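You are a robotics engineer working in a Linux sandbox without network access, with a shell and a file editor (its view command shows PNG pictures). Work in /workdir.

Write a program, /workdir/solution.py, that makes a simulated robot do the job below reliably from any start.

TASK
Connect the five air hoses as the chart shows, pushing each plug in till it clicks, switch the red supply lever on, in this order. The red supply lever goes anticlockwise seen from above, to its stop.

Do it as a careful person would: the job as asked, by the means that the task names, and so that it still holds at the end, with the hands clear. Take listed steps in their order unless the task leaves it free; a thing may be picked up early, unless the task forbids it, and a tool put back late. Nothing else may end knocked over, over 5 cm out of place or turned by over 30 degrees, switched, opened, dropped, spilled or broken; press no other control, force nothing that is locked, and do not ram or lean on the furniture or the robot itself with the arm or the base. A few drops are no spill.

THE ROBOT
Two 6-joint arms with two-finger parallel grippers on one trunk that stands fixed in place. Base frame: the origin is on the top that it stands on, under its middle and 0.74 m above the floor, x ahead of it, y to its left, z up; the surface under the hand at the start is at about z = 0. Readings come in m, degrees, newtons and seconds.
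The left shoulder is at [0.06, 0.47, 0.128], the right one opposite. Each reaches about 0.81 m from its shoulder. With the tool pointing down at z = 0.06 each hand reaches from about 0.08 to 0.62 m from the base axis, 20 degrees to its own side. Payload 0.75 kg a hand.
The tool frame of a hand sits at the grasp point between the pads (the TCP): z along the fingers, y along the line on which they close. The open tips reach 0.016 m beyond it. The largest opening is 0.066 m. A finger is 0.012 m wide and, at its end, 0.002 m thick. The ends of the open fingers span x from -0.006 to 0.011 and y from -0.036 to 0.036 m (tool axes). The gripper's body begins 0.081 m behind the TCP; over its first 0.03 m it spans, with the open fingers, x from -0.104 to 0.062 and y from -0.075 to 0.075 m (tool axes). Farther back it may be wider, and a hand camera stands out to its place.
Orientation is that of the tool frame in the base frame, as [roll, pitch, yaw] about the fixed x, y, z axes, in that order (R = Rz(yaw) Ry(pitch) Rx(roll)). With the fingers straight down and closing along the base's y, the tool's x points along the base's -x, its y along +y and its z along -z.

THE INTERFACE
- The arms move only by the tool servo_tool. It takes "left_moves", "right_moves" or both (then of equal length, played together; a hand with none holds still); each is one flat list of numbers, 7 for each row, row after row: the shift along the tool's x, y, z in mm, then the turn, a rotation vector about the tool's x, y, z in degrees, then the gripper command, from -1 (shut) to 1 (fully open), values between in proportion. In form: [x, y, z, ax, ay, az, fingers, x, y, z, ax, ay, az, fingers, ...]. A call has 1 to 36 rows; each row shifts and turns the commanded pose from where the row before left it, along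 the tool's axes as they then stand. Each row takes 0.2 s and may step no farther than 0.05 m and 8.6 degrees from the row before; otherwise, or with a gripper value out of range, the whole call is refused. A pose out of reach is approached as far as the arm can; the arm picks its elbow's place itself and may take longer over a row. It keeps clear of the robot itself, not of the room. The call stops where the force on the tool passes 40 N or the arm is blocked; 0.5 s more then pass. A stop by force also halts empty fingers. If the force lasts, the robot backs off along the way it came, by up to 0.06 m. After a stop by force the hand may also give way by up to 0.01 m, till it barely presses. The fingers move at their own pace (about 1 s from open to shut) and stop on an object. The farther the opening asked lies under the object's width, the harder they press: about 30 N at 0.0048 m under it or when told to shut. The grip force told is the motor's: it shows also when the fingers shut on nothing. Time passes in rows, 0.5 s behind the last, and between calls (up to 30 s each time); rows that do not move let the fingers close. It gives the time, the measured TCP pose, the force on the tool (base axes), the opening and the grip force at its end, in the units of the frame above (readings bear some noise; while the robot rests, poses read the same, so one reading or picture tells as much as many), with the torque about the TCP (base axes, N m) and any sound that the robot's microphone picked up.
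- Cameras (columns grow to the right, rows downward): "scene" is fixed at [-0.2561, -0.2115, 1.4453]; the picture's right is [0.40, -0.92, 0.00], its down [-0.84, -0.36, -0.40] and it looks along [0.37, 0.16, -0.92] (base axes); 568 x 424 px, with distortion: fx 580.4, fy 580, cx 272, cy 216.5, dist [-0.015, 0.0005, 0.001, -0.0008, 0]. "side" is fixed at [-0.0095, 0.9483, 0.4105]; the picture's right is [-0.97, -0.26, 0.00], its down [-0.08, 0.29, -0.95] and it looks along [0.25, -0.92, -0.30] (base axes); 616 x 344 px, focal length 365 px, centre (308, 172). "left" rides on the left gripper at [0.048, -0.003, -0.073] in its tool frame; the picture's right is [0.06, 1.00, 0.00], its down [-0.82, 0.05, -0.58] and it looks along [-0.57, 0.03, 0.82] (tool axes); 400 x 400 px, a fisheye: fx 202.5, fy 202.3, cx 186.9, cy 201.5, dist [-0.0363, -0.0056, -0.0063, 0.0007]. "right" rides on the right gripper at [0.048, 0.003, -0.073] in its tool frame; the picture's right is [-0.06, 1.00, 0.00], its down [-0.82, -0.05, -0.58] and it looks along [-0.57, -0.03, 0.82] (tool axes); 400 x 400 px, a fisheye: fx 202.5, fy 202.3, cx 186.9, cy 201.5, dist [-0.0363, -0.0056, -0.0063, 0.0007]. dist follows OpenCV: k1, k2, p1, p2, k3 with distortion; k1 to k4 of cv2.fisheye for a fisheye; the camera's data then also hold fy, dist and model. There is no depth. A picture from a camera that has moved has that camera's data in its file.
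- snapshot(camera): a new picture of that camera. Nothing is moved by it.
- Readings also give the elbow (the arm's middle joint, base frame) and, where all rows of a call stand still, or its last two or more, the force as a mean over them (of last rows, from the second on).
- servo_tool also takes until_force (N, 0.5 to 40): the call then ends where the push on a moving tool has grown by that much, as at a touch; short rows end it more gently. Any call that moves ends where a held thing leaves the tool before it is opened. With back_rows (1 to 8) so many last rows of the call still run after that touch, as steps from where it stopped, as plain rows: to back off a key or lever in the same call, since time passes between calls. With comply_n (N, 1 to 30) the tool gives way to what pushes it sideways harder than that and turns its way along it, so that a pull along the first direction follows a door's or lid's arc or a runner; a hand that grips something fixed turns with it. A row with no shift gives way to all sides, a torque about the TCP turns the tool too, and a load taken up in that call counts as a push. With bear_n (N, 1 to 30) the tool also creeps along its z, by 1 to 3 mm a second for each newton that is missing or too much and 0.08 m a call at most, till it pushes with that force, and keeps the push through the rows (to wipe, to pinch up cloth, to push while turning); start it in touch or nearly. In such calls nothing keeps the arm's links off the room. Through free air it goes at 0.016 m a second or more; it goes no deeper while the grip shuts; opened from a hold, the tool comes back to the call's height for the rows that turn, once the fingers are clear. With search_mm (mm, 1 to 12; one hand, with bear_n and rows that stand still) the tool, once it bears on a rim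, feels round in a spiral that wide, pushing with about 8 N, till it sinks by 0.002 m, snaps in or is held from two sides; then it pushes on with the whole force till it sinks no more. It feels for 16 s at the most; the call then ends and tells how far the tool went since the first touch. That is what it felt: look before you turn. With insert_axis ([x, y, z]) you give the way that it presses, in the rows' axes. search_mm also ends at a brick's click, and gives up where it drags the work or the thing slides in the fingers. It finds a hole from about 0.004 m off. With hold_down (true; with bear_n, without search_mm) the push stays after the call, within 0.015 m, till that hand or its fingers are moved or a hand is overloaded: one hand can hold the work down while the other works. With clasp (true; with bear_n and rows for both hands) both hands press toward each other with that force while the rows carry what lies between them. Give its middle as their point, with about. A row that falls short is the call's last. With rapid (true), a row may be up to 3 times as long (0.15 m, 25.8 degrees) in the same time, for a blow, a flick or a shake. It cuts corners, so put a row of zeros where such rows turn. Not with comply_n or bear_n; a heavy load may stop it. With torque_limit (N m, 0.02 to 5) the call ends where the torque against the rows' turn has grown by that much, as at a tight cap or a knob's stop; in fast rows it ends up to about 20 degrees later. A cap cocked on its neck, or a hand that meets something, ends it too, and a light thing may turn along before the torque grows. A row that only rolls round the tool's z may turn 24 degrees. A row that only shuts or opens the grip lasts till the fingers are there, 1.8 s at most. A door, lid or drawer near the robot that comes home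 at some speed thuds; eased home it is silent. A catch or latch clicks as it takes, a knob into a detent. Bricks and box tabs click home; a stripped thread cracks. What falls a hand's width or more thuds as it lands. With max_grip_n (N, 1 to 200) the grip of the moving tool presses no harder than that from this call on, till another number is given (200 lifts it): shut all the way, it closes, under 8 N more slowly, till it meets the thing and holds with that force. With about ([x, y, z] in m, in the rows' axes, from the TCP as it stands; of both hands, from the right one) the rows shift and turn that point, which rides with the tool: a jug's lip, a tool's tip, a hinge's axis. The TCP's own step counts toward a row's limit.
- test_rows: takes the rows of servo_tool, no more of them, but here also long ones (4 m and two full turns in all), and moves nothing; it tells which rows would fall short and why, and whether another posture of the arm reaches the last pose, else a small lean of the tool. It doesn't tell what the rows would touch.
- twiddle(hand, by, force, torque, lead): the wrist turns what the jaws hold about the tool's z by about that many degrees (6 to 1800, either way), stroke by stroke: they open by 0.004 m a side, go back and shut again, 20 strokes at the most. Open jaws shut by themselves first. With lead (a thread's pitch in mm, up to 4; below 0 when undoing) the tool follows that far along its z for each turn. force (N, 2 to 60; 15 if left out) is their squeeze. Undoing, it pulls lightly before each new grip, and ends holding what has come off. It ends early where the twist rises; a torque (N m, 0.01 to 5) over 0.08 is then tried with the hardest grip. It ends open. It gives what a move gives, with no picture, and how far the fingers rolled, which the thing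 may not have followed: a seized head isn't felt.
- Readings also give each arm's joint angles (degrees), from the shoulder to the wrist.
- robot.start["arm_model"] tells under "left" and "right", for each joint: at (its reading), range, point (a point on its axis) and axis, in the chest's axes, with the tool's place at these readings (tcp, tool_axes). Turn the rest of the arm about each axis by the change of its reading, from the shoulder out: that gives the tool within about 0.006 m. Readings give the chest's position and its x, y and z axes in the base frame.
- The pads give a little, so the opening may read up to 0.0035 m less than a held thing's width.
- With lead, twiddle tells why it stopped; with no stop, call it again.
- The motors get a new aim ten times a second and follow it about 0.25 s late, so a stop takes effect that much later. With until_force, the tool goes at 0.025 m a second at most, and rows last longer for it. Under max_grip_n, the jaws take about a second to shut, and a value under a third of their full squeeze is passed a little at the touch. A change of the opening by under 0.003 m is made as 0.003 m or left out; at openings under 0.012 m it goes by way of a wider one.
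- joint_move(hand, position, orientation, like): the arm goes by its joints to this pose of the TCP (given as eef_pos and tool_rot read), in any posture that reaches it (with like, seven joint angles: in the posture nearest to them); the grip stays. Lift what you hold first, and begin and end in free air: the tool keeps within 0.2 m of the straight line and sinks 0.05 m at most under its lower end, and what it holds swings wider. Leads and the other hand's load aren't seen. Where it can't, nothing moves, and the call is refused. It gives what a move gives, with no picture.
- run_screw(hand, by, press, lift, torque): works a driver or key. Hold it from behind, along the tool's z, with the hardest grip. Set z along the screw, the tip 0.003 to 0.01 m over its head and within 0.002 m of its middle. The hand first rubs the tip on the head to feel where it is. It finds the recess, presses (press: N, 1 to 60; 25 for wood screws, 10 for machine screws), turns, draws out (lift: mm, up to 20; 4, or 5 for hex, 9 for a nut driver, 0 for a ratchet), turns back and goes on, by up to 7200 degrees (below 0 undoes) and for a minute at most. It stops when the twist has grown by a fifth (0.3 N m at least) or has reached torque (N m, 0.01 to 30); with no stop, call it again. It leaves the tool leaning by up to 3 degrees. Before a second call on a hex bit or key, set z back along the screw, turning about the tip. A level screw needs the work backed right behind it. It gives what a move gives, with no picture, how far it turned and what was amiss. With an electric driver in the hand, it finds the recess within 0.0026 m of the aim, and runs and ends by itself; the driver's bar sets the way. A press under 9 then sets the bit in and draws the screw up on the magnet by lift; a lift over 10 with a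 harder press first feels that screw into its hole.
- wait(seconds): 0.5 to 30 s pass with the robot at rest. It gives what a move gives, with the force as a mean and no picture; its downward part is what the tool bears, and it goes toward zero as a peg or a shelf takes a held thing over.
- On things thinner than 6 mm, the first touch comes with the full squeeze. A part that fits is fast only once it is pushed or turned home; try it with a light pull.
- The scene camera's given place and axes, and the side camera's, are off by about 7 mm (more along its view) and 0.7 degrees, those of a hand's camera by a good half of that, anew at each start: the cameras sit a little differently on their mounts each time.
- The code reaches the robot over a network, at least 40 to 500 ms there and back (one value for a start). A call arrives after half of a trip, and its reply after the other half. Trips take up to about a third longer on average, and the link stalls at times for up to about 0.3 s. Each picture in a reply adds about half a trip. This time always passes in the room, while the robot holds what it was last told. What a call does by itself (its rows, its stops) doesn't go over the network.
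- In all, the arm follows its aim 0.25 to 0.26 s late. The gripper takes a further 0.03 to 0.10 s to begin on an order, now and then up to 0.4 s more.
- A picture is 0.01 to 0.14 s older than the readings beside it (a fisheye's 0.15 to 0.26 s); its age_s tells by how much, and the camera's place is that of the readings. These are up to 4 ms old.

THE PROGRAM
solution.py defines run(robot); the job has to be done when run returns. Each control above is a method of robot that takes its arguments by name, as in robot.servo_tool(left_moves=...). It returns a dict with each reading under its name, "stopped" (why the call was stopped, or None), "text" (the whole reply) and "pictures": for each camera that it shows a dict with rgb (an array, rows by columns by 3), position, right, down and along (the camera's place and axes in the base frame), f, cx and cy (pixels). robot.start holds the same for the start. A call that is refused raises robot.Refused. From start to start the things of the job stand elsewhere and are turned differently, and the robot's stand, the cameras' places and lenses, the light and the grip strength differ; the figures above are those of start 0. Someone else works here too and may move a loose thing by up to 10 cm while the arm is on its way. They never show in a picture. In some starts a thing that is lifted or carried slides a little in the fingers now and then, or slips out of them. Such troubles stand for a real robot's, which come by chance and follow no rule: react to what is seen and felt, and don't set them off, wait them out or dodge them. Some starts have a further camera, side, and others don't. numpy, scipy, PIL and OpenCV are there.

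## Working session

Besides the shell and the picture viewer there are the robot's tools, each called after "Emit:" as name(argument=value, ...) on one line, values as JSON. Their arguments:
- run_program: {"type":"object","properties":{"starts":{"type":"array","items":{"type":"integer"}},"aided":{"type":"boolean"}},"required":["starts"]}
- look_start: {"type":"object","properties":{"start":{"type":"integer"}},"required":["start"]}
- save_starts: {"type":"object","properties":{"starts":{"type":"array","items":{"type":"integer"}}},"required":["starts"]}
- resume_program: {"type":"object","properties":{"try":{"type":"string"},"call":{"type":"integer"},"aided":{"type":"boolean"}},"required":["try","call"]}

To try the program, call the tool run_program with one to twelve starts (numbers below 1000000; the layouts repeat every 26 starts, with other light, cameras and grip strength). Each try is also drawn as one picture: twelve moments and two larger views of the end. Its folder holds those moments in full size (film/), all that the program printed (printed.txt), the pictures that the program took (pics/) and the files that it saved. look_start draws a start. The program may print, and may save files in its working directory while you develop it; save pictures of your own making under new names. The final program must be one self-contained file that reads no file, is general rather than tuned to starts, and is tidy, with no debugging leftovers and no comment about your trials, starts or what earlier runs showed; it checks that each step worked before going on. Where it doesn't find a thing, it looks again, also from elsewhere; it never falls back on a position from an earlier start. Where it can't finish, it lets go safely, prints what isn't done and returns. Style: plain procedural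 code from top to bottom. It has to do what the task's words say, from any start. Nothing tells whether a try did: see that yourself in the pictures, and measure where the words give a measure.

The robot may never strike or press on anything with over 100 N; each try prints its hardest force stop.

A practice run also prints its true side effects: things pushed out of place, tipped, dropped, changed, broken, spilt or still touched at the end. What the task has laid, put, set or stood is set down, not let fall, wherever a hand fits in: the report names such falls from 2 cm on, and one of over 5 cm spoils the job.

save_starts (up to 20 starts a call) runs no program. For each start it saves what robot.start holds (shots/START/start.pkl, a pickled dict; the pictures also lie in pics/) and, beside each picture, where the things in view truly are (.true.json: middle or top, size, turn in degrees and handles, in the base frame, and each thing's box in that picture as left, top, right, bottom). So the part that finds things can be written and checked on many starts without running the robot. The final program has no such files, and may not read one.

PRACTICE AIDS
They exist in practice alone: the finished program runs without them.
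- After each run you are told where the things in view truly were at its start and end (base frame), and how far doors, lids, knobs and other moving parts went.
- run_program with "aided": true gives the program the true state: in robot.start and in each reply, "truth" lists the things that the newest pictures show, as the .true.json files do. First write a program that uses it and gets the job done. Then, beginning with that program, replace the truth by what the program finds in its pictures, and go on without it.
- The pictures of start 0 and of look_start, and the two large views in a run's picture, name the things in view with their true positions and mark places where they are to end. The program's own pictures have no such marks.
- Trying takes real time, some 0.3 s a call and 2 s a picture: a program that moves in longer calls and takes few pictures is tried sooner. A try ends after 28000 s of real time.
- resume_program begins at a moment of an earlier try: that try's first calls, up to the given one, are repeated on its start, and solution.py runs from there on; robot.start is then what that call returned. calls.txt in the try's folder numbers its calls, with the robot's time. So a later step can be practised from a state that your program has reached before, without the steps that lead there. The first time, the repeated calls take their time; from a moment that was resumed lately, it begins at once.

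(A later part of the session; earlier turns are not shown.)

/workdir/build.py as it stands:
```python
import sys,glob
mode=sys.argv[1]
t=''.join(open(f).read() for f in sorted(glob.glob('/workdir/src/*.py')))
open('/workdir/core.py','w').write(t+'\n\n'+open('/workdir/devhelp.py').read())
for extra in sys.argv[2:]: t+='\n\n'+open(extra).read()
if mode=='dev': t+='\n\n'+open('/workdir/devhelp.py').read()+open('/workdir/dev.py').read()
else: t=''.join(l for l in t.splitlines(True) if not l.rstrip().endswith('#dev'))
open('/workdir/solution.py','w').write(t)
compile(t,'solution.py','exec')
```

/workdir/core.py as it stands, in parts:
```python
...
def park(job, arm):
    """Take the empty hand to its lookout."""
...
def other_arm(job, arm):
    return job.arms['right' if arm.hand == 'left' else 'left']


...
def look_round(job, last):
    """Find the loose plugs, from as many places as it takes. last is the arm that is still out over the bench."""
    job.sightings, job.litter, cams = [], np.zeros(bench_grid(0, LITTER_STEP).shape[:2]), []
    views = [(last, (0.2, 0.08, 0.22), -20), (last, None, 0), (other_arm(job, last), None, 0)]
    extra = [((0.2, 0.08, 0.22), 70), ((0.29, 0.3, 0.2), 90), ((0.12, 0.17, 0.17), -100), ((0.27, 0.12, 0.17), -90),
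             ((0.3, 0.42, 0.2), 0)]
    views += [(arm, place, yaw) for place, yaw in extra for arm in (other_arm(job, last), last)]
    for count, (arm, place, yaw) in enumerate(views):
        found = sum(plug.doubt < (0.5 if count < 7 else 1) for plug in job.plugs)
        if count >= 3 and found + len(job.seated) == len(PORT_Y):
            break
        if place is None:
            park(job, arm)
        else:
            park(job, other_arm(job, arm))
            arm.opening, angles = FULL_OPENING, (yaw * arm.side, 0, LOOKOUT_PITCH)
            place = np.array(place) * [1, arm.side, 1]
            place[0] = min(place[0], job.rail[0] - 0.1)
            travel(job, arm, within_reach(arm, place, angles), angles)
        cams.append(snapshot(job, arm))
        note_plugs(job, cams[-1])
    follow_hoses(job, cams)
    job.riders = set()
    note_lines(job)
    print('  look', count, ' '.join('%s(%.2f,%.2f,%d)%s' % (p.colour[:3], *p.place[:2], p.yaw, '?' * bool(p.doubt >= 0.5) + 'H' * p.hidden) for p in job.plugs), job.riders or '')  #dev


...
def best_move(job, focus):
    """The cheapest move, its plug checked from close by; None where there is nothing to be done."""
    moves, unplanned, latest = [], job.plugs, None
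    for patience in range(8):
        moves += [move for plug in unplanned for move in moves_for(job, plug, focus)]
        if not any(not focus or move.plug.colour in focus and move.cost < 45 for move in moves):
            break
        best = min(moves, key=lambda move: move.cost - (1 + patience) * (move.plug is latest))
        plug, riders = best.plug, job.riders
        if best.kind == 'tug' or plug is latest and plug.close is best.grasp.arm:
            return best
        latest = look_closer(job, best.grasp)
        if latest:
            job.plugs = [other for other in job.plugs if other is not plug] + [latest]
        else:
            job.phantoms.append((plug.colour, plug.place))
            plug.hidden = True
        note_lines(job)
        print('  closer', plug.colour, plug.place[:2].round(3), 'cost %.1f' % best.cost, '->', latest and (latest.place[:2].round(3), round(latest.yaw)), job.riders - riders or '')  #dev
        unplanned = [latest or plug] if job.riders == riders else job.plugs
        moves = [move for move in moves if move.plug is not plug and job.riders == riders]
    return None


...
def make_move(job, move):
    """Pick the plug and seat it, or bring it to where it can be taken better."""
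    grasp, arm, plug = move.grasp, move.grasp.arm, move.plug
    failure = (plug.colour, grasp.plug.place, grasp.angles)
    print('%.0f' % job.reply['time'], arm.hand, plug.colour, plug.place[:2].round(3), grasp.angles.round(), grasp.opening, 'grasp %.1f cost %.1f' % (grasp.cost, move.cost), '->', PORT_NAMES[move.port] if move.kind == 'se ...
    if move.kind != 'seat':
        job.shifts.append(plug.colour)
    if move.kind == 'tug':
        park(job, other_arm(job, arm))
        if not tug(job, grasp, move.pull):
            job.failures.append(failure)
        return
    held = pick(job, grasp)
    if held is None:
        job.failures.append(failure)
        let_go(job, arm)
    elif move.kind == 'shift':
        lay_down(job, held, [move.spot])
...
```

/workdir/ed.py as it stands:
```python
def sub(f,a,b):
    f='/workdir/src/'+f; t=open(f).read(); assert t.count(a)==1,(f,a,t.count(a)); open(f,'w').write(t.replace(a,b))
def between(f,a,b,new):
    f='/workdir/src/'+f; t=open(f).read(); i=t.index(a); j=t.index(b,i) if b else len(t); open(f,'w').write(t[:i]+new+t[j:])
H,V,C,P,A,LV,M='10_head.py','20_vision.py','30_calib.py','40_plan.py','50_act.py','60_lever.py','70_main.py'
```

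Emit:
run_program(starts=[130,208,222,211,232,220,234,248,237], aided=true)

```text
start 130: the program ran to its end; ended at 934 s after 603 calls; force stops 0; side effects: none; picture: runs/028_start130/film.png
truly, at the start (base frame, m): green air hose middle [0.302, 0.149, 0.003]; green hose plug middle [0.281, 0.33, 0.008], turned 100.0 degrees; green hose plug middle [0.316, -0.033, 0.008], turned -90.0 degrees; blue air hose middle [0.259, -0.111, 0.007]; blue hose plug middle [0.277, 0.071, 0.008], turned 177.0 degrees; blue hose plug middle [0.215, -0.289, 0.008], turned -14.0 degrees; yellow air hose middle [0.125, 0.202, 0.003]; yellow hose plug middle [0.167, 0.38, 0.008], turned 33.0 degrees; yellow hose plug middle [0.083, 0.023, 0.008], turned 47.0 degrees; red air hose middle [0.266, 0.301, 0.003]; red hose plug middle [0.271, 0.484, 0.008], turned 57.0 degrees; red hose plug middle [0.261, 0.119, 0.008], turned 42.0 degrees; black air hose middle [0.265, -0.135, 0.003]; black hose plug middle [0.25, 0.046, 0.008], turned 128.0 degrees; black hose plug middle [0.284, -0.315, 0.008], turned 79.0 degrees; red supply lever middle [0.419, 0.155, 0.09], turned to 0.0 degrees (shut 0.0, open 90.0)
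truly, at the end (base frame, m): green air hose middle [0.263, 0.235, 0.024]; green hose plug middle [0.362, 0.264, 0.045], turned -91.0 degrees; green hose plug middle [0.362, 0.194, 0.045], turned -85.0 degrees; blue air hose middle [0.264, 0.089, 0.028]; blue hose plug middle [0.362, 0.144, 0.045], turned 90.0 degrees; blue hose plug middle [0.362, 0.027, 0.045], turned 90.0 degrees; yellow air hose middle [0.284, 0.194, 0.035]; yellow hose plug middle [0.362, 0.309, 0.045], turned -13.0 degrees; yellow hose plug middle [0.362, 0.074, 0.045], turned 91.0 degrees; red air hose middle [0.267, -0.084, 0.034]; red hose plug middle [0.362, -0.019, 0.045], turned -90.0 degrees; red hose plug middle [0.362, -0.139, 0.045], turned 49.0 degrees; black air hose middle [0.275, -0.155, 0.025]; black hose plug middle [0.362, -0.066, 0.045], turned 89.0 degrees; black hose plug middle [0.362, -0.253, 0.045], turned 166.0 degrees; red supply lever middle [0.433, 0.169, 0.09], turned to 90.0 degrees (shut 0.0, open 90.0)
truly, parts that move: red supply lever turns from 0 (shut) to 90 (open) degrees: 0 at the start, 0 to 90 on the way, 90 at the end
seated 10 notseated 0 stops 1 | All five hoses are connected and the supply is on. | cpu 115 wall 1511 rss 277

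start 208: the program ran to its end; ended at 949 s after 622 calls; force stops 0; side effects: none; picture: runs/028_start208/film.png
truly, at the start (base frame, m): green air hose middle [0.302, 0.149, 0.003]; green hose plug middle [0.281, 0.33, 0.008], turned 100.0 degrees; green hose plug middle [0.316, -0.033, 0.008], turned -90.0 degrees; blue air hose middle [0.259, -0.111, 0.007]; blue hose plug middle [0.277, 0.071, 0.008], turned 177.0 degrees; blue hose plug middle [0.215, -0.289, 0.008], turned -14.0 degrees; yellow air hose middle [0.125, 0.202, 0.003]; yellow hose plug middle [0.167, 0.38, 0.008], turned 33.0 degrees; yellow hose plug middle [0.083, 0.023, 0.008], turned 47.0 degrees; red air hose middle [0.266, 0.301, 0.003]; red hose plug middle [0.271, 0.484, 0.008], turned 57.0 degrees; red hose plug middle [0.261, 0.119, 0.008], turned 42.0 degrees; black air hose middle [0.265, -0.135, 0.003]; black hose plug middle [0.25, 0.046, 0.008], turned 128.0 degrees; black hose plug middle [0.284, -0.315, 0.008], turned 79.0 degrees; red supply lever middle [0.419, 0.155, 0.09], turned to 0.0 degrees (shut 0.0, open 90.0)
truly, at the end (base frame, m): green air hose middle [0.263, 0.235, 0.024]; green hose plug middle [0.362, 0.264, 0.045], turned 126.0 degrees; green hose plug middle [0.362, 0.194, 0.045], turned -41.0 degrees; blue air hose middle [0.266, 0.082, 0.027]; blue hose plug middle [0.362, 0.144, 0.045], turned 90.0 degrees; blue hose plug middle [0.362, 0.027, 0.045], turned 91.0 degrees; yellow air hose middle [0.284, 0.194, 0.035]; yellow hose plug middle [0.362, 0.309, 0.045], turned -106.0 degrees; yellow hose plug middle [0.362, 0.074, 0.045], turned -77.0 degrees; red air hose middle [0.265, -0.076, 0.027]; red hose plug middle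 [0.362, -0.019, 0.045], turned 91.0 degrees; red hose plug middle [0.362, -0.139, 0.045], turned -80.0 degrees; black air hose middle [0.273, -0.156, 0.029]; black hose plug middle [0.362, -0.066, 0.045], turned 92.0 degrees; black hose plug middle [0.362, -0.253, 0.045], turned -95.0 degrees; red supply lever middle [0.433, 0.169, 0.09], turned to 90.0 degrees (shut 0.0, open 90.0)
truly, parts that move: red supply lever turns from 0 (shut) to 90 (open) degrees: 0 at the start, 0 to 90 on the way, 90 at the end
seated 10 notseated 0 stops 2 | All five hoses are connected and the supply is on. | cpu 120 wall 1602 rss 278

start 222: the program ran to its end; ended at 1412 s after 713 calls; force stops 0; side effects: none; picture: runs/028_start222/film.png
truly, at the start (base frame, m): green air hose middle [0.298, 0.225, 0.003]; green hose plug middle [0.304, 0.408, 0.008], turned 93.0 degrees; green hose plug middle [0.291, 0.043, 0.008], turned 36.0 degrees; blue air hose middle [0.256, -0.259, 0.003]; blue hose plug middle [0.309, -0.083, 0.008], turned -139.0 degrees; blue hose plug middle [0.197, -0.433, 0.008], turned -112.0 degrees; yellow air hose middle [0.171, 0.126, 0.003]; yellow hose plug middle [0.163, 0.309, 0.008], turned 37.0 degrees; yellow hose plug middle [0.18, -0.057, 0.008], turned 51.0 degrees; red air hose middle [0.245, 0.235, 0.003]; red hose plug middle [0.258, 0.417, 0.008], turned 55.0 degrees; red hose plug middle [0.232, 0.052, 0.008], turned 40.0 degrees; black air hose middle [0.233, -0.172, 0.005]; black hose plug middle [0.193, 0.006, 0.008], turned -175.0 degrees; black hose plug middle [0.27, -0.351, 0.008], turned 65.0 degrees; red supply lever middle [0.419, 0.155, 0.09], turned to 0.0 degrees (shut 0.0, open 90.0)
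truly, at the end (base frame, m): green air hose middle [0.263, 0.233, 0.025]; green hose plug middle [0.362, 0.264, 0.045], turned -105.0 degrees; green hose plug middle [0.362, 0.194, 0.045], turned 83.0 degrees; blue air hose middle [0.265, 0.089, 0.025]; blue hose plug middle [0.362, 0.144, 0.045], turned -106.0 degrees; blue hose plug middle [0.362, 0.027, 0.045], turned 127.0 degrees; yellow air hose middle [0.284, 0.199, 0.04]; yellow hose plug middle [0.362, 0.309, 0.045], turned 101.0 degrees; yellow hose plug middle [0.362, 0.074, 0.045], turned 95.0 degrees; red air hose middle [0.265, -0.075, 0.03]; red hose plug middle [0.362, -0.019, 0.045], turned 76.0 degrees; red hose plug middle [0.362, -0.139, 0.045], turned -69.0 degrees; black air hose middle [0.274, -0.16, 0.029]; black hose plug middle [0.362, -0.066, 0.045], turned -90.0 degrees; black hose plug middle [0.362, -0.253, 0.045], turned -90.0 degrees; red supply lever middle [0.433, 0.169, 0.09], turned to 90.0 degrees (shut 0.0, open 90.0)
truly, parts that move: red supply lever turns from 0 (shut) to 90 (open) degrees: 0 at the start, 0 to 90 on the way, 90 at the end
seated 10 notseated 1 stops 7 | All five hoses are connected and the supply is on. | cpu 154 wall 1992 rss 295

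start 211: the program ran to its end; ended at 1441 s after 761 calls; force stops 0; side effects: none; picture: runs/028_start211/film.png
truly, at the start (base frame, m): green air hose middle [0.271, 0.136, 0.003]; green hose plug middle [0.253, 0.318, 0.008], turned 107.0 degrees; green hose plug middle [0.28, -0.046, 0.008], turned 48.0 degrees; blue air hose middle [0.285, -0.288, 0.003]; blue hose plug middle [0.26, -0.107, 0.008], turned 75.0 degrees; blue hose plug middle [0.31, -0.469, 0.008], turned 45.0 degrees; yellow air hose middle [0.133, 0.109, 0.003]; yellow hose plug middle [0.113, 0.289, 0.008], turned 140.0 degrees; yellow hose plug middle [0.202, -0.058, 0.008], turned -156.0 degrees; red air hose middle [0.274, 0.296, 0.003]; red hose plug middle [0.256, 0.478, 0.008], turned 62.0 degrees; red hose plug middle [0.291, 0.114, 0.008], turned 41.0 degrees; black air hose middle [0.146, -0.182, 0.009]; black hose plug middle [0.223, -0.02, 0.009], turned 58.0 degrees; black hose plug middle [0.107, -0.36, 0.008], turned -3.0 degrees; red supply lever middle [0.369, 0.105, 0.09], turned to 0.0 degrees (shut 0.0, open 90.0)
truly, at the end (base frame, m): green air hose middle [0.213, 0.182, 0.025]; green hose plug middle [0.312, 0.214, 0.045], turned 132.0 degrees; green hose plug middle [0.312, 0.144, 0.045], turned 98.0 degrees; blue air hose middle [0.215, 0.042, 0.027]; blue hose plug middle [0.312, 0.094, 0.045], turned -70.0 degrees; blue hose plug middle [0.312, -0.023, 0.045], turned -105.0 degrees; yellow air hose middle [0.043, 0.017, 0.003]; yellow hose plug middle [0.104, 0.187, 0.008], turned 33.0 degrees; yellow hose plug middle [0.051, -0.158, 0.008], turned 117.0 degrees; red air hose middle [0.218, -0.115, 0.028]; red hose plug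 middle [0.312, -0.069, 0.045], turned -89.0 degrees; red hose plug middle [0.312, -0.189, 0.045], turned -109.0 degrees; black air hose middle [0.222, -0.206, 0.029]; black hose plug middle [0.312, -0.116, 0.045], turned 93.0 degrees; black hose plug middle [0.312, -0.303, 0.045], turned 89.0 degrees; red supply lever middle [0.369, 0.105, 0.09], turned to 0.0 degrees (shut 0.0, open 90.0)
truly, parts that move: red supply lever turns from 0 (shut) to 90 (open) degrees: 0 at the start, 0 to 0 on the way, 0 at the end
seated 8 notseated 0 stops 3 | Not done: not connected: yellow hose to START 2, yellow hose to MAIN 14; the supply lever is left off | cpu 197 wall 1976 rss 315

start 232: the program ran to its end; ended at 1130 s after 646 calls; force stops 0; side effects: none; picture: runs/028_start232/film.png
truly, at the start (base frame, m): green air hose middle [0.263, 0.155, 0.003]; green hose plug middle [0.257, 0.338, 0.008], turned 98.0 degrees; green hose plug middle [0.269, -0.028, 0.008], turned 39.0 degrees; blue air hose middle [0.068, -0.105, 0.003]; blue hose plug middle [0.095, 0.076, 0.008], turned 58.0 degrees; blue hose plug middle [0.041, -0.286, 0.008], turned 28.0 degrees; yellow air hose middle [0.19, 0.145, 0.004]; yellow hose plug middle [0.21, 0.327, 0.008], turned 84.0 degrees; yellow hose plug middle [0.175, -0.037, 0.008], turned -14.0 degrees; red air hose middle [0.202, 0.282, 0.003]; red hose plug middle [0.208, 0.465, 0.008], turned -135.0 degrees; red hose plug middle [0.197, 0.1, 0.008], turned -8.0 degrees; black air hose middle [0.249, -0.223, 0.003]; black hose plug middle [0.23, -0.041, 0.008], turned 101.0 degrees; black hose plug middle [0.267, -0.405, 0.008], turned 43.0 degrees; red supply lever middle [0.369, 0.155,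 0.09], turned to 0.0 degrees (shut 0.0, open 90.0)
truly, at the end (base frame, m): green air hose middle [0.213, 0.232, 0.024]; green hose plug middle [0.312, 0.264, 0.045], turned -79.0 degrees; green hose plug middle [0.312, 0.194, 0.045], turned 83.0 degrees; blue air hose middle [0.214, 0.092, 0.031]; blue hose plug middle [0.312, 0.144, 0.045], turned 90.0 degrees; blue hose plug middle [0.312, 0.027, 0.045], turned 90.0 degrees; yellow air hose middle [0.234, 0.194, 0.034]; yellow hose plug middle [0.312, 0.309, 0.045], turned 90.0 degrees; yellow hose plug middle [0.312, 0.074, 0.045], turned 104.0 degrees; red air hose middle [0.215, -0.074, 0.028]; red hose plug middle [0.312, -0.019, 0.045], turned -4.0 degrees; red hose plug middle [0.312, -0.139, 0.045], turned -107.0 degrees; black air hose middle [0.223, -0.156, 0.029]; black hose plug middle [0.312, -0.066, 0.045], turned -148.0 degrees; black hose plug middle [0.312, -0.253, 0.045], turned -100.0 degrees; red supply lever middle [0.383, 0.169, 0.09], turned to 90.0 degrees (shut 0.0, open 90.0)
truly, parts that move: red supply lever turns from 0 (shut) to 90 (open) degrees: 0 at the start, 0 to 90 on the way, 90 at the end
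seated 10 notseated 0 stops 3 | All five hoses are connected and the supply is on. | cpu 110 wall 1617 rss 333

start 220: the program ran to its end; ended at 1803 s after 858 calls; force stops 0; side effects: none; picture: runs/028_start220/film.png
truly, at the start (base frame, m): green air hose middle [0.218, 0.233, 0.003]; green hose plug middle [0.235, 0.415, 0.008], turned 90.0 degrees; green hose plug middle [0.201, 0.051, 0.008], turned 32.0 degrees; blue air hose middle [0.184, -0.305, 0.003]; blue hose plug middle [0.185, -0.122, 0.008], turned 67.0 degrees; blue hose plug middle [0.183, -0.488, 0.008], turned 37.0 degrees; yellow air hose middle [0.2, 0.346, 0.003]; yellow hose plug middle [0.236, 0.525, 0.008], turned 35.0 degrees; yellow hose plug middle [0.163, 0.166, 0.008], turned 49.0 degrees; red air hose middle [0.041, 0.133, 0.003]; red hose plug middle [0.011, 0.313, 0.008], turned 69.0 degrees; red hose plug middle [0.07, -0.048, 0.008], turned 54.0 degrees; black air hose middle [0.125, -0.172, 0.003]; black hose plug middle [0.126, 0.011, 0.008], turned 95.0 degrees; black hose plug middle [0.124, -0.355, 0.008], turned 37.0 degrees; red supply lever middle [0.319, 0.155, 0.09], turned to 0.0 degrees (shut 0.0, open 90.0)
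truly, at the end (base frame, m): green air hose middle [0.164, 0.234, 0.024]; green hose plug middle [0.262, 0.264, 0.045], turned 105.0 degrees; green hose plug middle [0.262, 0.194, 0.045], turned 98.0 degrees; blue air hose middle [0.165, 0.09, 0.025]; blue hose plug middle [0.262, 0.144, 0.045], turned 170.0 degrees; blue hose plug middle [0.262, 0.027, 0.045], turned 78.0 degrees; yellow air hose middle [0.183, 0.192, 0.035]; yellow hose plug middle [0.262, 0.309, 0.045], turned -20.0 degrees; yellow hose plug middle [0.262, 0.074, 0.045], turned 69.0 degrees; red air hose middle [0.165, -0.076, 0.027]; red hose plug middle [0.262, -0.019, 0.045], turned 90.0 degrees; red hose plug middle [0.262, -0.139, 0.045], turned -85.0 degrees; black air hose middle [0.173, -0.159, 0.028]; black hose plug middle [0.262, -0.066, 0.045], turned 93.0 degrees; black hose plug middle [0.262, -0.253, 0.045], turned 90.0 degrees; red supply lever middle [0.333, 0.169, 0.09], turned to 90.0 degrees (shut 0.0, open 90.0)
truly, parts that move: red supply lever turns from 0 (shut) to 90 (open) degrees: 0 at the start, 0 to 90 on the way, 90 at the end
seated 10 notseated 0 stops 1 | All five hoses are connected and the supply is on. | cpu 185 wall 2434 rss 372

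start 234: the program ran to its end; ended at 1190 s after 635 calls; force stops 0; side effects: none; picture: runs/028_start234/film.png
truly, at the start (base frame, m): green air hose middle [0.301, 0.149, 0.003]; green hose plug middle [0.281, 0.33, 0.008], turned 100.0 degrees; green hose plug middle [0.316, -0.033, 0.008], turned -90.0 degrees; blue air hose middle [0.259, -0.111, 0.007]; blue hose plug middle [0.277, 0.072, 0.008], turned 177.0 degrees; blue hose plug middle [0.216, -0.288, 0.008], turned -14.0 degrees; yellow air hose middle [0.125, 0.202, 0.003]; yellow hose plug middle [0.167, 0.38, 0.008], turned 33.0 degrees; yellow hose plug middle [0.083, 0.023, 0.008], turned 47.0 degrees; red air hose middle [0.266, 0.302, 0.003]; red hose plug middle [0.271, 0.484, 0.008], turned 57.0 degrees; red hose plug middle [0.261, 0.119, 0.008], turned 42.0 degrees; black air hose middle [0.265, -0.135, 0.003]; black hose plug middle [0.25, 0.046, 0.008], turned 128.0 degrees; black hose plug middle [0.284, -0.315, 0.008], turned 79.0 degrees; red supply lever middle [0.419, 0.155, 0.09], turned to 0.0 degrees (shut 0.0, open 90.0)
truly, at the end (base frame, m): green air hose middle [0.263, 0.235, 0.024]; green hose plug middle [0.362, 0.264, 0.045], turned -108.0 degrees; green hose plug middle [0.362, 0.194, 0.045], turned -71.0 degrees; blue air hose middle [0.263, 0.088, 0.031]; blue hose plug middle [0.362, 0.144, 0.045], turned 91.0 degrees; blue hose plug middle [0.362, 0.027, 0.045], turned 90.0 degrees; yellow air hose middle [0.284, 0.194, 0.034]; yellow hose plug middle [0.362, 0.309, 0.045], turned -75.0 degrees; yellow hose plug middle [0.362, 0.074, 0.045], turned 123.0 degrees; red air hose middle [0.265, -0.078, 0.026]; red hose plug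 middle [0.362, -0.019, 0.045], turned -85.0 degrees; red hose plug middle [0.362, -0.139, 0.045], turned 79.0 degrees; black air hose middle [0.273, -0.154, 0.028]; black hose plug middle [0.362, -0.066, 0.045], turned 79.0 degrees; black hose plug middle [0.362, -0.253, 0.045], turned 91.0 degrees; red supply lever middle [0.433, 0.169, 0.09], turned to 90.0 degrees (shut 0.0, open 90.0)
truly, parts that move: red supply lever turns from 0 (shut) to 90 (open) degrees: 0 at the start, 0 to 90 on the way, 90 at the end
seated 10 notseated 0 stops 2 | All five hoses are connected and the supply is on. | cpu 133 wall 1770 rss 285

start 248: the program ran to its end; ended at 1059 s after 673 calls; force stops 0; side effects: none; picture: runs/028_start248/film.png
truly, at the start (base frame, m): green air hose middle [0.298, 0.225, 0.003]; green hose plug middle [0.304, 0.408, 0.008], turned 93.0 degrees; green hose plug middle [0.291, 0.043, 0.008], turned 36.0 degrees; blue air hose middle [0.256, -0.259, 0.003]; blue hose plug middle [0.309, -0.083, 0.008], turned -139.0 degrees; blue hose plug middle [0.197, -0.433, 0.008], turned -112.0 degrees; yellow air hose middle [0.171, 0.126, 0.003]; yellow hose plug middle [0.163, 0.309, 0.008], turned 37.0 degrees; yellow hose plug middle [0.18, -0.057, 0.008], turned 51.0 degrees; red air hose middle [0.245, 0.235, 0.003]; red hose plug middle [0.258, 0.417, 0.008], turned 55.0 degrees; red hose plug middle [0.232, 0.052, 0.008], turned 40.0 degrees; black air hose middle [0.233, -0.172, 0.005]; black hose plug middle [0.193, 0.006, 0.008], turned -175.0 degrees; black hose plug middle [0.27, -0.351, 0.008], turned 65.0 degrees; red supply lever middle [0.419, 0.155, 0.09], turned to 0.0 degrees (shut 0.0, open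 90.0)
truly, at the end (base frame, m): green air hose middle [0.264, 0.235, 0.024]; green hose plug middle [0.362, 0.264, 0.045], turned -86.0 degrees; green hose plug middle [0.362, 0.194, 0.045], turned 83.0 degrees; blue air hose middle [0.264, 0.087, 0.028]; blue hose plug middle [0.362, 0.144, 0.045], turned -94.0 degrees; blue hose plug middle [0.362, 0.027, 0.045], turned -91.0 degrees; yellow air hose middle [0.285, 0.194, 0.034]; yellow hose plug middle [0.362, 0.309, 0.045], turned -141.0 degrees; yellow hose plug middle [0.362, 0.074, 0.045], turned 42.0 degrees; red air hose middle [0.266, -0.074, 0.026]; red hose plug middle [0.362, -0.019, 0.045], turned 94.0 degrees; red hose plug middle [0.362, -0.139, 0.045], turned -58.0 degrees; black air hose middle [0.272, -0.155, 0.03]; black hose plug middle [0.362, -0.066, 0.045], turned 88.0 degrees; black hose plug middle [0.362, -0.253, 0.045], turned -87.0 degrees; red supply lever middle [0.433, 0.169, 0.09], turned to 90.0 degrees (shut 0.0, open 90.0)
truly, parts that move: red supply lever turns from 0 (shut) to 90 (open) degrees: 0 at the start, 0 to 90 on the way, 90 at the end
seated 10 notseated 0 stops 1 | All five hoses are connected and the supply is on. | cpu 133 wall 1680 rss 289

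start 237: the program ran to its end; ended at 1290 s after 568 calls; force stops 0; side effects: none; picture: runs/028_start237/film.png
truly, at the start (base frame, m): green air hose middle [0.271, 0.136, 0.003]; green hose plug middle [0.253, 0.318, 0.008], turned 107.0 degrees; green hose plug middle [0.28, -0.046, 0.008], turned 48.0 degrees; blue air hose middle [0.285, -0.288, 0.003]; blue hose plug middle [0.26, -0.107, 0.008], turned 75.0 degrees; blue hose plug middle [0.31, -0.469, 0.008], turned 45.0 degrees; yellow air hose middle [0.133, 0.109, 0.003]; yellow hose plug middle [0.113, 0.289, 0.008], turned 140.0 degrees; yellow hose plug middle [0.202, -0.058, 0.008], turned -156.0 degrees; red air hose middle [0.274, 0.296, 0.003]; red hose plug middle [0.256, 0.478, 0.008], turned 62.0 degrees; red hose plug middle [0.291, 0.114, 0.008], turned 41.0 degrees; black air hose middle [0.146, -0.182, 0.009]; black hose plug middle [0.223, -0.02, 0.009], turned 58.0 degrees; black hose plug middle [0.107, -0.36, 0.008], turned -3.0 degrees; red supply lever middle [0.369, 0.105, 0.09], turned to 0.0 degrees (shut 0.0, open 90.0)
truly, at the end (base frame, m): green air hose middle [0.213, 0.182, 0.025]; green hose plug middle [0.312, 0.214, 0.045], turned -90.0 degrees; green hose plug middle [0.312, 0.144, 0.045], turned 106.0 degrees; blue air hose middle [0.239, -0.406, 0.003]; blue hose plug middle [0.131, -0.261, 0.008], turned 130.0 degrees; blue hose plug middle [0.386, -0.507, 0.008], turned 88.0 degrees; yellow air hose middle [0.046, 0.016, 0.003]; yellow hose plug middle [0.105, 0.187, 0.008], turned 30.0 degrees; yellow hose plug middle [0.051, -0.159, 0.008], turned 49.0 degrees; red air hose middle [0.14, 0.398, 0.003]; red hose plug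 middle [0.275, 0.519, 0.008], turned 78.0 degrees; red hose plug middle [0.049, 0.245, 0.008], turned 19.0 degrees; black air hose middle [0.223, -0.206, 0.029]; black hose plug middle [0.312, -0.116, 0.045], turned 98.0 degrees; black hose plug middle [0.312, -0.303, 0.045], turned -16.0 degrees; red supply lever middle [0.369, 0.105, 0.09], turned to 0.0 degrees (shut 0.0, open 90.0)
truly, parts that move: red supply lever turns from 0 (shut) to 90 (open) degrees: 0 at the start, 0 to 0 on the way, 0 at the end
seated 4 notseated 0 stops 0 | Not done: not connected: blue hose to SUPPLY P2, blue hose to MAIN 1, yellow hose to START 2, yellow hose to MAIN 14, red hose to MAIN 4, red hose to  | cpu 166 wall 1637 rss 308
```

```bash
cd /workdir; python3 summ.py 028_start211 028_start237; tail -22 runs/028_start211/dev.txt | cut -c1-200 | grep -v "inspect\|pic"; grep -E "look|closer" runs/028_start237/dev.txt | tail -14 | cut -c1-220; python3 story.py 028_start237 0 15
```

```text
== 028_start211

#49 R blue .26 -.11 -84 . 10 .2 9.6 -> .08 -.23 100
blu>bla #69 L red .29 .12 -85 12 10 5.9 14.0 -> .05 .25 -98 w16.3/15.0
blu>bla k7 #104 L green .20 .29 116 . 10 .1 10.0 -> S1 h118(10) P(23r,18!)
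blu>bla k6 #157 L green .27 -.02 -42 . 20 .7 6.2 -> P1 h171(20) P(18,17!)
blu>bla k7 #210 L black .21 -.03 -124 . 10 1.1 11.4 -> .14 -.03 50
blu>bla k7 #247 R yellow .19 -.05 -52 . 10 .0 6.5 -> .05 -.15 -63
blu>bla bla>yel k7 #283 L red .04 .24 -100 . 10 2.4 11.6 -> .17 -.07 -100
blu>bla k6 #315 L red .17 .27 82 . 10 1.0 3.7 -> M4 h329(10) P(4,2) h359(10) <b> <b> P(23,18!)
blu>bla k4 #387 R red .21 -.08 -36 . 10 .1 .1 -> CA h401(10) P(23,16!)
blu>bla bla>yel #441 R blue .07 -.22 110 . . .4 9.5 -> .14 -.07 80 w16.8/14.8
#461 R blue .25 -.38 -55 . 10 .0 2.0 -> M1 h475(10) <b> P(23,18!)
blu>bla #501 L blue .20 .06 29 . 10 1.4 1.4 -> P2 h515(10) P(18,17!)
blu>bla bla>yel k7 #556 R black .11 -.25 -101 -12 10 1.4 5.8 -> CB h570(10) P(18,16!)
bla>yel #595 R black .14 -.03 98 . 10 .0 .0 -> M2 h609(10) P(23,18!)........ | Not done: not connected: yellow hose to START 2, y
== 028_start237

#49 R blue .26 -.11 -83 . 10 .5 9.9 -> .08 -.23 100
blu>bla #69 L red .29 .12 -84 12 10 6.1 14.0 -> .05 .25 -98 w16.5/16.5
blu>bla k4 #93 L green .21 .29 114 . 10 .1 10.4 -> S1 h107(10) P(23,16!)
blu>bla k4 #151 L green .27 -.02 -41 . 10 .4 7.2 -> P1 h165(10) P(18,16!)
blu>bla k4 #194 L black .21 -.03 -122 . 10 1.2 11.9 -> .14 -.03 49
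blu>bla k7 #231 R yellow .19 -.05 -59 . 10 .1 7.0 -> .05 -.15 -63
bla>yel blu>bla #251 R blue .08 -.23 -71 . 10 .6 11.4 -> .14 -.27 135
k7 #287 L black .14 -.02 52 . 10 .3 8.9 -> .11 .09 55
bla>yel k6 #318 R black .09 -.23 -81 . 10 .5 1.0 -> CB h332(10) P(18,16!)
k7 #372 R black .10 -.04 101 . 10 .7 1.1 -> M2 h386(10) P(23,17!).... | Not done: not connected: blue hose to SUPPLY P2, b
  look 3 yel(0.05,-0.15,-62) yel(0.10,0.18,71) {('yellow', 'black')}
  closer yellow [ 0.049 -0.152] cost 2.2 -> (array([ 0.048, -0.15 ]), -65) 
  closer yellow [ 0.048 -0.15 ] cost 1.3 -> (array([ 0.05 , -0.153]), -65) 
  closer yellow [ 0.05  -0.153] cost 1.9 -> (array([ 0.048, -0.15 ]), -67) 
  closer yellow [ 0.048 -0.15 ] cost 1.3 -> (array([ 0.05 , -0.154]), -65) 
  closer yellow [ 0.05  -0.154] cost 2.3 -> (array([ 0.048, -0.15 ]), -67) 
  closer yellow [ 0.048 -0.15 ] cost 1.3 -> (array([ 0.05 , -0.153]), -65) 
  closer yellow [ 0.05  -0.153] cost 2.0 -> (array([ 0.048, -0.15 ]), -65) 
  closer yellow [ 0.048 -0.15 ] cost 1.3 -> (array([ 0.05 , -0.153]), -65) 
Not done: not connected: yellow hose to START 2, yellow hose to MAIN 14; the supply lever is left off
  closer yellow [ 0.05  -0.151] cost 9.3 -> (array([ 0.05 , -0.153]), -66) 
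  closer yellow [ 0.05  -0.153] cost 9.8 -> (array([ 0.05 , -0.151]), -67) 
  closer yellow [ 0.05  -0.151] cost 9.3 -> (array([ 0.05 , -0.153]), -66) 
  closer yellow [ 0.05  -0.153] cost 9.8 -> (array([ 0.05 , -0.151]), -67) 
  closer yellow [ 0.05  -0.151] cost 9.3 -> (array([ 0.05 , -0.153]), -66) 
  look 7 yel(0.05,-0.15,-62) blu(0.13,-0.27,125) yel(0.10,0.18,74) blu(0.38,-0.50,-19) red(0.05,0.25,-95) red(0.26,0.51,38) 
  closer yellow [ 0.05  -0.153] cost 10.0 -> (array([ 0.05 , -0.151]), -68) 
  closer yellow [ 0.05  -0.151] cost 9.4 -> (array([ 0.05 , -0.154]), -66) 
  closer yellow [ 0.05  -0.154] cost 10.2 -> (array([ 0.05 , -0.151]), -67) 
  closer yellow [ 0.05  -0.151] cost 9.4 -> (array([ 0.05 , -0.153]), -66) 
  closer yellow [ 0.05  -0.153] cost 10.0 -> (array([ 0.05 , -0.151]), -68) 
  closer yellow [ 0.05  -0.151] cost 9.4 -> (array([ 0.05 , -0.153]), -65) 
  closer yellow [ 0.05  -0.153] cost 10.0 -> (array([ 0.05 , -0.151]), -68) 
  closer yellow [ 0.05  -0.151] cost 9.4 -> (array([ 0.05 , -0.153]), -66) 
```

View /workdir/v/a.png

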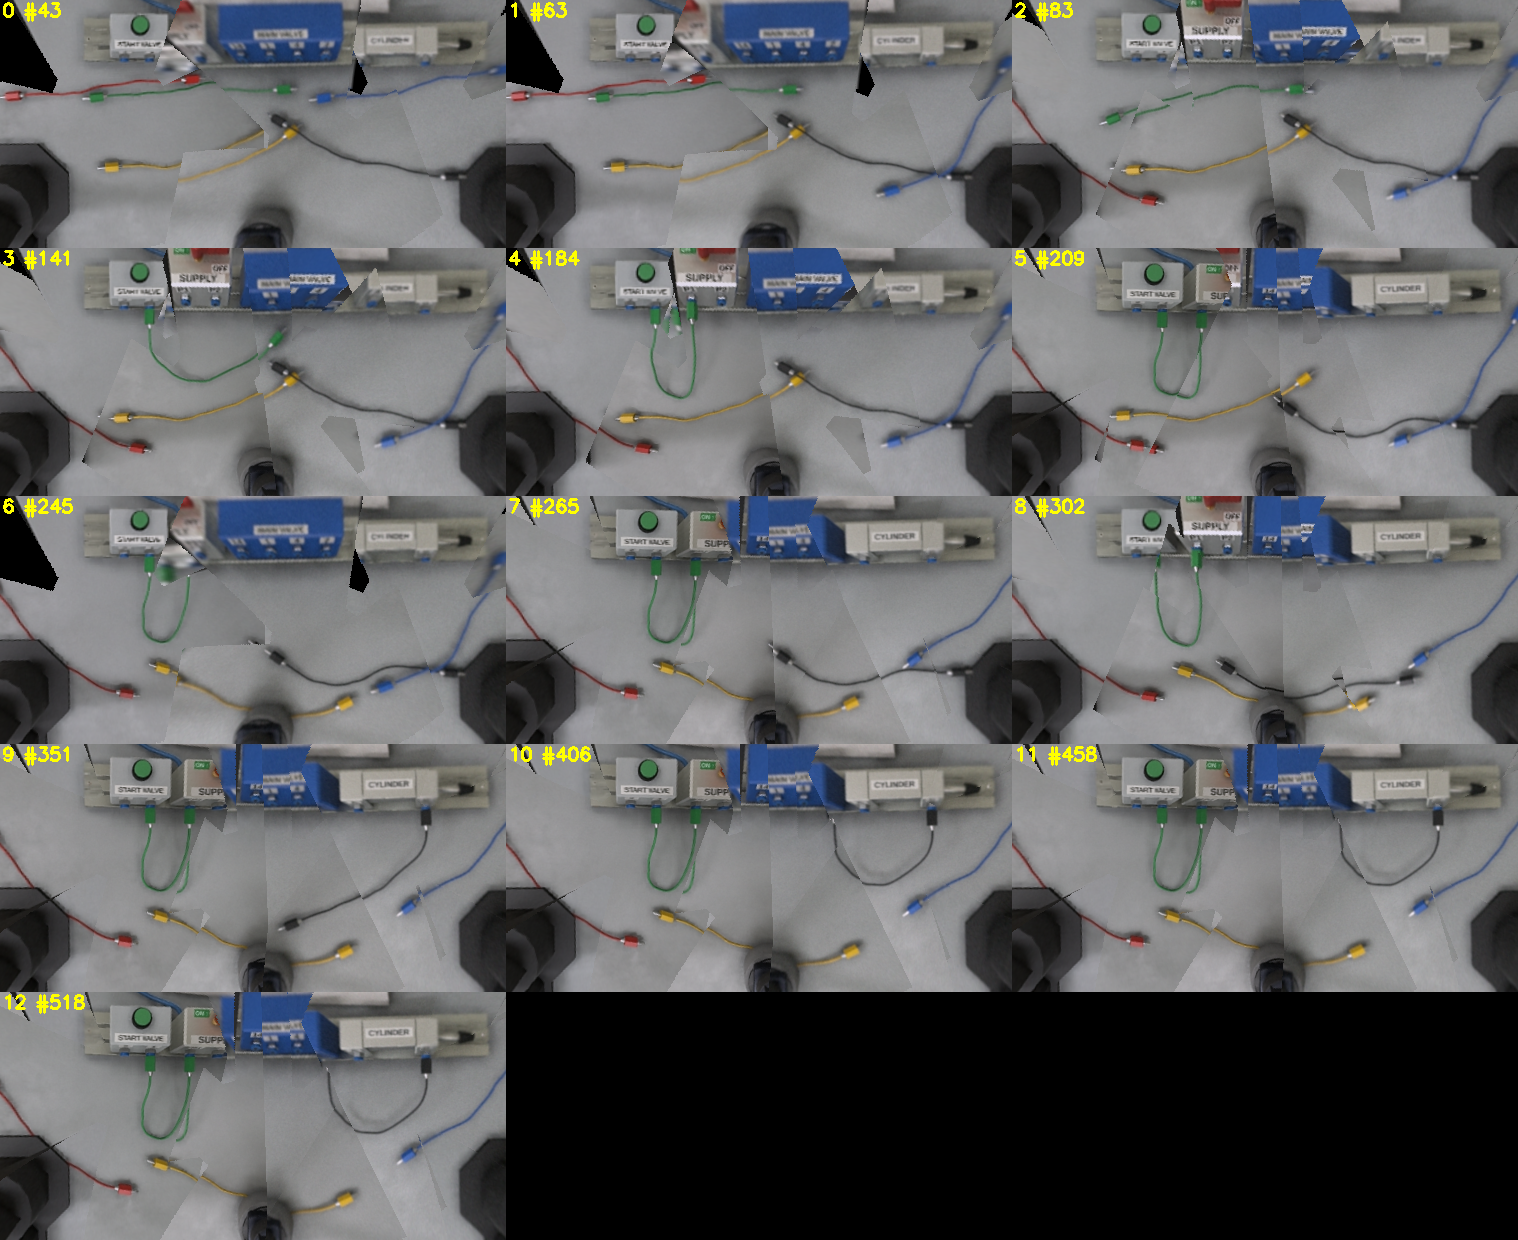

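```bash
cd /workdir && cat > e7.py <<'EOF'
from ed import *
sub(A,'''        best = min(moves, key=lambda move: move.cost - (1 + patience) * (move.plug is latest))
        plug, riders = best.plug, job.riders
        if best.kind == 'tug' or plug is latest and plug.close is best.grasp.arm:
            return best
''','''        checked = [move.plug is latest and (latest.close is move.grasp.arm or bool(latest.close) and patience > 3)
                   for move in moves]
        first = np.argmin([move.cost - (move.plug is latest) - patience * seen for move, seen in zip(moves, checked)])
        best, plug, riders = moves[first], moves[first].plug, job.riders
        if best.kind == 'tug' or checked[first]:
            return best
''')
sub(A,'''    if move.kind != 'seat':
        job.shifts.append(plug.colour)
    if move.kind == 'tug':
        park(job, other_arm(job, arm))
''','''    park(job, other_arm(job, arm))
    if move.kind != 'seat':
        job.shifts.append(plug.colour)
    if move.kind == 'tug':
''')
EOF
python3 e7.py && python3 build.py dev && python3 summ.py 028_start130 028_start208 028_start222 028_start232 028_start220 028_start234 028_start248 | cut -c1-190; for d in runs/028_*; do echo $d $(grep -c closer $d/dev.txt) $(grep -c "look " $d/dev.txt) $(grep closer $d/dev.txt | grep -c "{"); done
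```

```text
== 028_start130

blu>bla #49 R red .26 .12 91 -12 20 1.7 9.1 -> .17 -.19 -63 w15.8/15.6
blu>bla #70 L green .31 -.02 -90 . 10 .7 1.9 -> P1 h84(10) P(23,16!)
blu>bla #110 L green .30 .37 12 . 10 1.4 1.4 -> S1 h124(10) P(23,16!)
blu>bla #150 L blue .27 .06 76 . 10 1.1 13.5 -> .17 .29 60
blu>red blu>yel #170 R black .25 .04 94 . 10 .0 .0 -> M2 h184(10) P(23,17!)
bla>red blu>red #210 R black .29 -.30 -46 . 10 .0 .0 -> CB h224(10) P(23,16!)
#250 R red .16 -.19 -64 . 10 .4 1.6 -> CA h264(10) P(23,16!)
#290 L blue .22 -.04 -67 . 10 2.4 9.9 -> .11 -.07 -99
#309 R red .10 .01 128 . 10 .0 17.1 -> 'TUG' .12 -.10 .14 .05 off[11.8.7-0.]0.6397120118141175 pinch0.3 pinch2.8
#334 R red .14 .05 108 . 10 2.0 2.0 -> M4 h349(10) <b> P(23,17!)
#375 L blue .15 .25 75 . 10 .1 .1 -> P2 h389(10) P(18,16!)
#428 L blue .12 -.08 -119 . 10 2.0 2.0 -> M1 h442(10) P(18,16!)
#467 L yellow .16 .37 -84 -12 -15 4.0 7.6 -> .23 .33 64 w14.8/14.8
#487 L yellow .23 .32 79 . 10 .0 .0 -> S2 h501(11) P(18,15!)
#526 L yellow .10 .09 -123 . 10 1.3 1.3 -> M14 h540(10) P(23,16!).......... | lever now 91.5 | All five hoses are connected and the supply is on.
== 028_start208

blu>bla #49 R red .26 .12 91 -12 20 1.7 9.1 -> .17 -.19 -63 w15.8/15.0
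blu>bla #70 L green .31 -.02 -90 . 10 .6 1.6 -> P1 h84(10) P(23,17!)
blu>bla #110 L green .30 .37 12 . 10 1.2 1.2 -> S1 h124(10) P(18,17!)
blu>bla #163 L blue .27 .06 76 . 10 1.4 13.1 -> .17 .29 60
blu>red #183 R black .25 .04 92 . 10 .0 .0 -> M2 h197(10) P(23,16!)
#223 R black .29 -.30 -47 . 10 .0 .0 -> CB h237(10) P(23,15!)
#263 R red .16 -.18 -66 . 10 .3 2.0 -> CA h277(10) P(23,16!)
#307 L blue .17 -.05 -102 . 10 .5 10.7 -> .11 -.07 -99
red>blu blu>red #327 R red .17 .08 69 . 10 2.5 8.6 -> M4 h341(10) P(4,1) h357(10) <b> P(23,16!)
red>blu k5 #391 L blue .30 .12 117 12 . 3.4 3.4 -> P2 w14.8/14.8 h405(0) P(18,25!)
#430 L blue .14 -.10 -113 . 20 2.2 2.2 -> M1 h444(20) <b> P(23,16!)
#484 L yellow .16 .37 -84 -12 -15 4.1 7.7 -> .23 .33 64 w14.8/14.8
#504 L yellow .23 .32 78 . 10 .0 .0 -> S2 h518(13) P(23,16!)
#544 L yellow .11 .09 -124 . 10 1.1 1.1 -> M14 h558(10) P(23,16!).......... | lever now 92.5 | All five hoses are connected and the supply is on.
== 028_start222

bla>blu k4 #53 R red .23 .05 86 . 10 .0 11.4 -> .2 -.31 -60
red>bla bla>blu k5 #81 L green .30 .39 86 . 10 .2 4.2 -> S1 h95(10) P(23,17!)
red>bla bla>blu k5 #127 L green .28 .05 -32 . 10 .2 4.9 -> P1 h141(10) P(23,16!)
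red>bla bla>blu k5 #173 L red .21 .02 -92 . 10 .2 10.6 -> .14 .05 64
bla>blu k5 #201 R blue .30 -.09 73 . 10 1.7 12.3 -> .23 .05 85
bla>blu #221 L blue .23 .04 84 . 10 .0 8.1 -> P2 h235(10) P(23,16!)
bla>blu #261 L black .21 .01 -85 . 10 .1 7.7 -> .26 -.03 90
#281 L blue .21 -.13 -95 . 20 1.5 1.5 -> M1 h295(20) P(4,1) h311(20) P(4,0) h327(19) <b> <b> <b> P(28r,15!)
#355 L yellow .16 .29 94 . 10 .0 .0 -> S2 h369(10) P(23,16!)
#393 L yellow .16 .05 -111 . 10 .0 17.4 -> 'TUG' .18 .11 -.02 .11 off[0.-0.0.]0.8462054193019867 pinch1.8
#411 L yellow .14 .15 -83 . 10 .0 .0 -> M14 h425(8) <b> <b> <b> P(32r,15) FAIL
#460 L yellow .09 .11 -94 . 10 .3 1.3 -> M14 h474(10) P(23,16!)
#514 R black .26 -.37 -74 . 10 .2 2.7 -> CB h528(10) P(23r,18!)
#555 R black .26 -.02 62 . 10 .3 2.9 -> M2 h569(10) P(23,17!)
#595 R red .17 -.16 11 . 10 .3 .5 -> CA h609(10) P(18,16!)
#634 R red .13 .06 90 . 10 .0 .1 -> M4 h648(10) <b> P(23,17!).......... | lever now 91.5 | All five hoses are connected and the supply is on.
== 028_start232

yel>red #51 R black .26 -.39 -85 . 10 .4 5.8 -> CB h65(10) P(23,17!)
#91 R black .24 -.01 21 . 10 4.5 9.8 -> M2 h106(10) P(23,17!)
#132 L red .19 .10 -93 . 10 .8 14.4 -> .08 .17 -79
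bla>yel yel>red #152 L green .25 .32 90 . 10 .3 1.2 -> S1 h166(10) P(18,16!)
k7 #205 L green .25 .01 -47 . 10 .1 .1 -> P1 h219(10) P(18,16!)
yel>red k7 #258 L yellow .13 .04 -59 . 10 .2 9.3 -> .14 .01 -96
yel>red #278 L yellow .17 .33 49 12 10 4.6 12.6 -> S2 h292(10) P(23,17!)
k12 #356 L yellow .13 .04 -98 . 10 .2 8.2 -> M14 h370(10) P(23,15!)
k7 #410 L blue .09 .06 79 12 10 2.3 4.5 -> P2 h424(10) P(23,18!)
#450 L blue .06 -.07 -120 -12 10 3.6 3.6 -> M1 h465(10) P(4,1) h481(5) <b> P(23,17!)
#507 L red .09 .15 -95 . 10 .6 10.9 -> .14 -.07 -98
#527 L red .15 .27 97 . 10 1.0 4.1 -> M4 h541(10) <b> <b> P(23r,17!)
#568 R red .16 -.18 -40 . 10 .1 .1 -> CA h582(10) P(18,17!).......... | lever now 91.5 | All five hoses are connected and the supply is on.
== 028_start220

k6 #59 L yellow .16 .17 -104 . 10 .5 10.9 -> .05 .25 -125
k7 #93 L green .23 .40 83 . 10 .2 1.6 -> S1 h107(10) P(23,16!)
k7 #147 L green .21 .04 -30 . 10 .2 1.6 -> P1 h161(10) P(23,16!)
k7 #205 R blue .18 -.13 89 . 10 .5 10.2 -> .14 .09 60
blu>bla k7 #241 L blue .14 .09 67 . 10 .6 8.7 -> P2 h255(10) P(18,16!)
blu>bla k7 #294 L blue .13 -.13 -79 . 20 3.0 5.7 -> M1 h309(20) P(18,15!)
blu>bla k7 #349 L yellow .04 .25 -125 . 10 1.9 8.3 -> M14 h364(12) P(4,1) h380(12) P(23r,18!)
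blu>bla #405 L yellow .11 .34 90 . 10 .2 29.7 -> 'TUG' .11 .29 .05 -.04 off[-0.0.0.]0.8104014277458191 pinch2.4
blu>bla #423 L yellow .16 .30 58 . 10 .8 .8 -> S2 h437(16) P(23,16!)
blu>bla #470 R black .20 -.15 -118 -12 . 2.6 10.2 -> CB w16.5/16.5 h484(0) P(23,16!)
k6 #518 R black .08 .01 -76 . 10 .0 10.7 -> 'TUG' .11 -.1 -.03 -.15 off[-0.-0.0.]0.7881433427333833 pinch2.1
#538 R black .07 -.12 81 . 10 .2 .2 -> M2 h552(10) P(23,17!)
k7 #590 L red .06 -.04 -258 . . .4 21.8 -> 'TUG' .04 .11 .01 .07 off[1.0.20.]0.7492154955863953 pinch2.4
k7 #628 L red .07 .02 -96 . 20 .7 23.2 -> 'TUG' .07 .11 -.02 .11 off[0.-0.0.]0.7895278096199037 pinch2.4
k12 #687 L red .05 .13 -255 . 10 2.6 15.5 -> .14 -.03 -71
#708 R red .14 -.02 -60 . . .6 6.5 -> CA h722(0) P(23,16!)
#748 R red .02 .09 140 12 20 3.7 3.7 -> M4 w15.3/15.3 h762(20) P(4,1) h778(20) <b> P(23,15!).......... | lever now 92.5 | All five hoses are connected and the supply is on.
== 028_start234

blu>bla #49 R red .26 .12 91 -12 20 1.7 9.4 -> .17 -.19 -63 w16.5/16.5
blu>bla #69 L green .31 -.02 -90 . 10 .6 1.2 -> P1 h83(10) P(23,16!)
blu>bla #109 L green .3 .36 11 . 10 1.1 1.1 -> S1 h123(10) P(4,1) h139(10) P(18,16!)
blu>bla #164 L blue .27 .06 76 . 10 1.2 13.9 -> .26 .37 51
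bla>red #184 R black .25 .04 91 . 10 .0 .0 -> M2 h198(10) P(23,17!)
bla>red #224 R black .28 -.30 -47 . 10 .1 .1 -> CB w16.9/14.8 h238(10) P(18,16!)
bla>red #263 R red .16 -.19 -68 . 10 .3 7.3 -> .26 -.31 -83
bla>blu bla>red gre>blu #283 L yellow .08 .03 -103 -12 10 3.1 17.5 -> .05 -.07 -139 w16.5/16.5
bla>red gre>blu #303 L yellow .15 .25 85 . 10 .1 10.0 -> S2 h317(10) P(23,16!)
bla>blu bla>red yel>blu gre>blu #343 L yellow .10 .09 -122 . 10 1.7 11.9 -> M14 h357(10) P(23,16!)
bla>red gre>blu #385 L blue .20 -.05 -68 . 10 2.9 14.1 -> .05 .17 -111
bla>red k5 #411 L blue .05 .16 -111 . 10 3.6 6.3 -> M1 h426(10) <b> P(23,16!)
blu>red #456 L red .27 .02 12 . 10 .9 10.4 -> .05 .17 -279
#476 L blue .21 .30 78 . 10 .1 .1 -> P2 h490(10) P(23r,17!)
#517 R red .17 -.13 -53 . 10 .1 1.0 -> CA h531(10) P(18,15!)
#556 R red .09 .05 144 . 10 .5 .5 -> M4 h570(10) <b> P(23,16!).......... | lever now 92.5 | All five hoses are connected and the supply is on.
== 028_start248

bla>blu k4 #53 R red .23 .06 86 . 10 .1 12.0 -> .2 -.31 -60
red>bla bla>blu #73 L green .28 .04 -93 . 10 .6 5.8 -> P1 h87(10) P(18,16!)
red>bla bla>blu k7 #126 L green .33 .41 25 . 10 1.4 5.4 -> S1 h140(10) P(23,17!)
red>bla bla>blu #166 L red .21 .02 77 . 10 .6 10.8 -> .14 .05 64
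bla>blu #187 L yellow .16 .29 94 . 10 .0 10.6 -> S2 h201(10) P(23,16!)
bla>blu #225 L yellow .16 .05 -111 . 10 .0 18.8 -> 'TUG' .18 .10 -.01 .07 off[0.-0.0.]0.8581891298294068 pinch2.2
bla>blu #243 L yellow .15 .11 -91 . 10 .1 8.1 -> M14 h257(10) P(4,1) h287(10) P(23,16!)
bla>blu #313 R blue .30 -.09 74 . 10 2.1 11.6 -> .26 .05 82
bla>blu #333 L blue .25 .04 80 . 10 .2 7.6 -> P2 h347(10) P(23,17!)
bla>blu k4 #382 R black .19 .01 107 . 10 .0 8.2 -> .05 -.19 144
#402 L blue .21 -.13 -97 12 20 2.3 2.3 -> M1 w16.5/16.5 h416(20) <b> P(23,18!)
#442 R red .18 -.16 5 . 10 .2 .2 -> CA h456(10) P(18,17!)
#481 R red .11 .07 107 . 10 .1 .2 -> M4 h495(10) P(23,17!)
#535 R black .04 -.18 167 . 10 .0 .0 -> M2 h549(10) P(18,17!)
#588 R black .23 -.34 -84 . 10 .3 .3 -> CB h602(10) P(18,18!).......... | lever now 92.5 | All five hoses are connected and the supply is on.
runs/028_start130 14 15 0
runs/028_start208 15 14 2
runs/028_start211 38 17 0
runs/028_start220 15 17 0
runs/028_start222 15 16 0
runs/028_start232 13 13 1
runs/028_start234 18 16 1
runs/028_start237 34 13 0
runs/028_start248 14 15 0
```

```bash
cd /workdir && python3 story.py 028_start234 3 15
```

```text
(no output)
```

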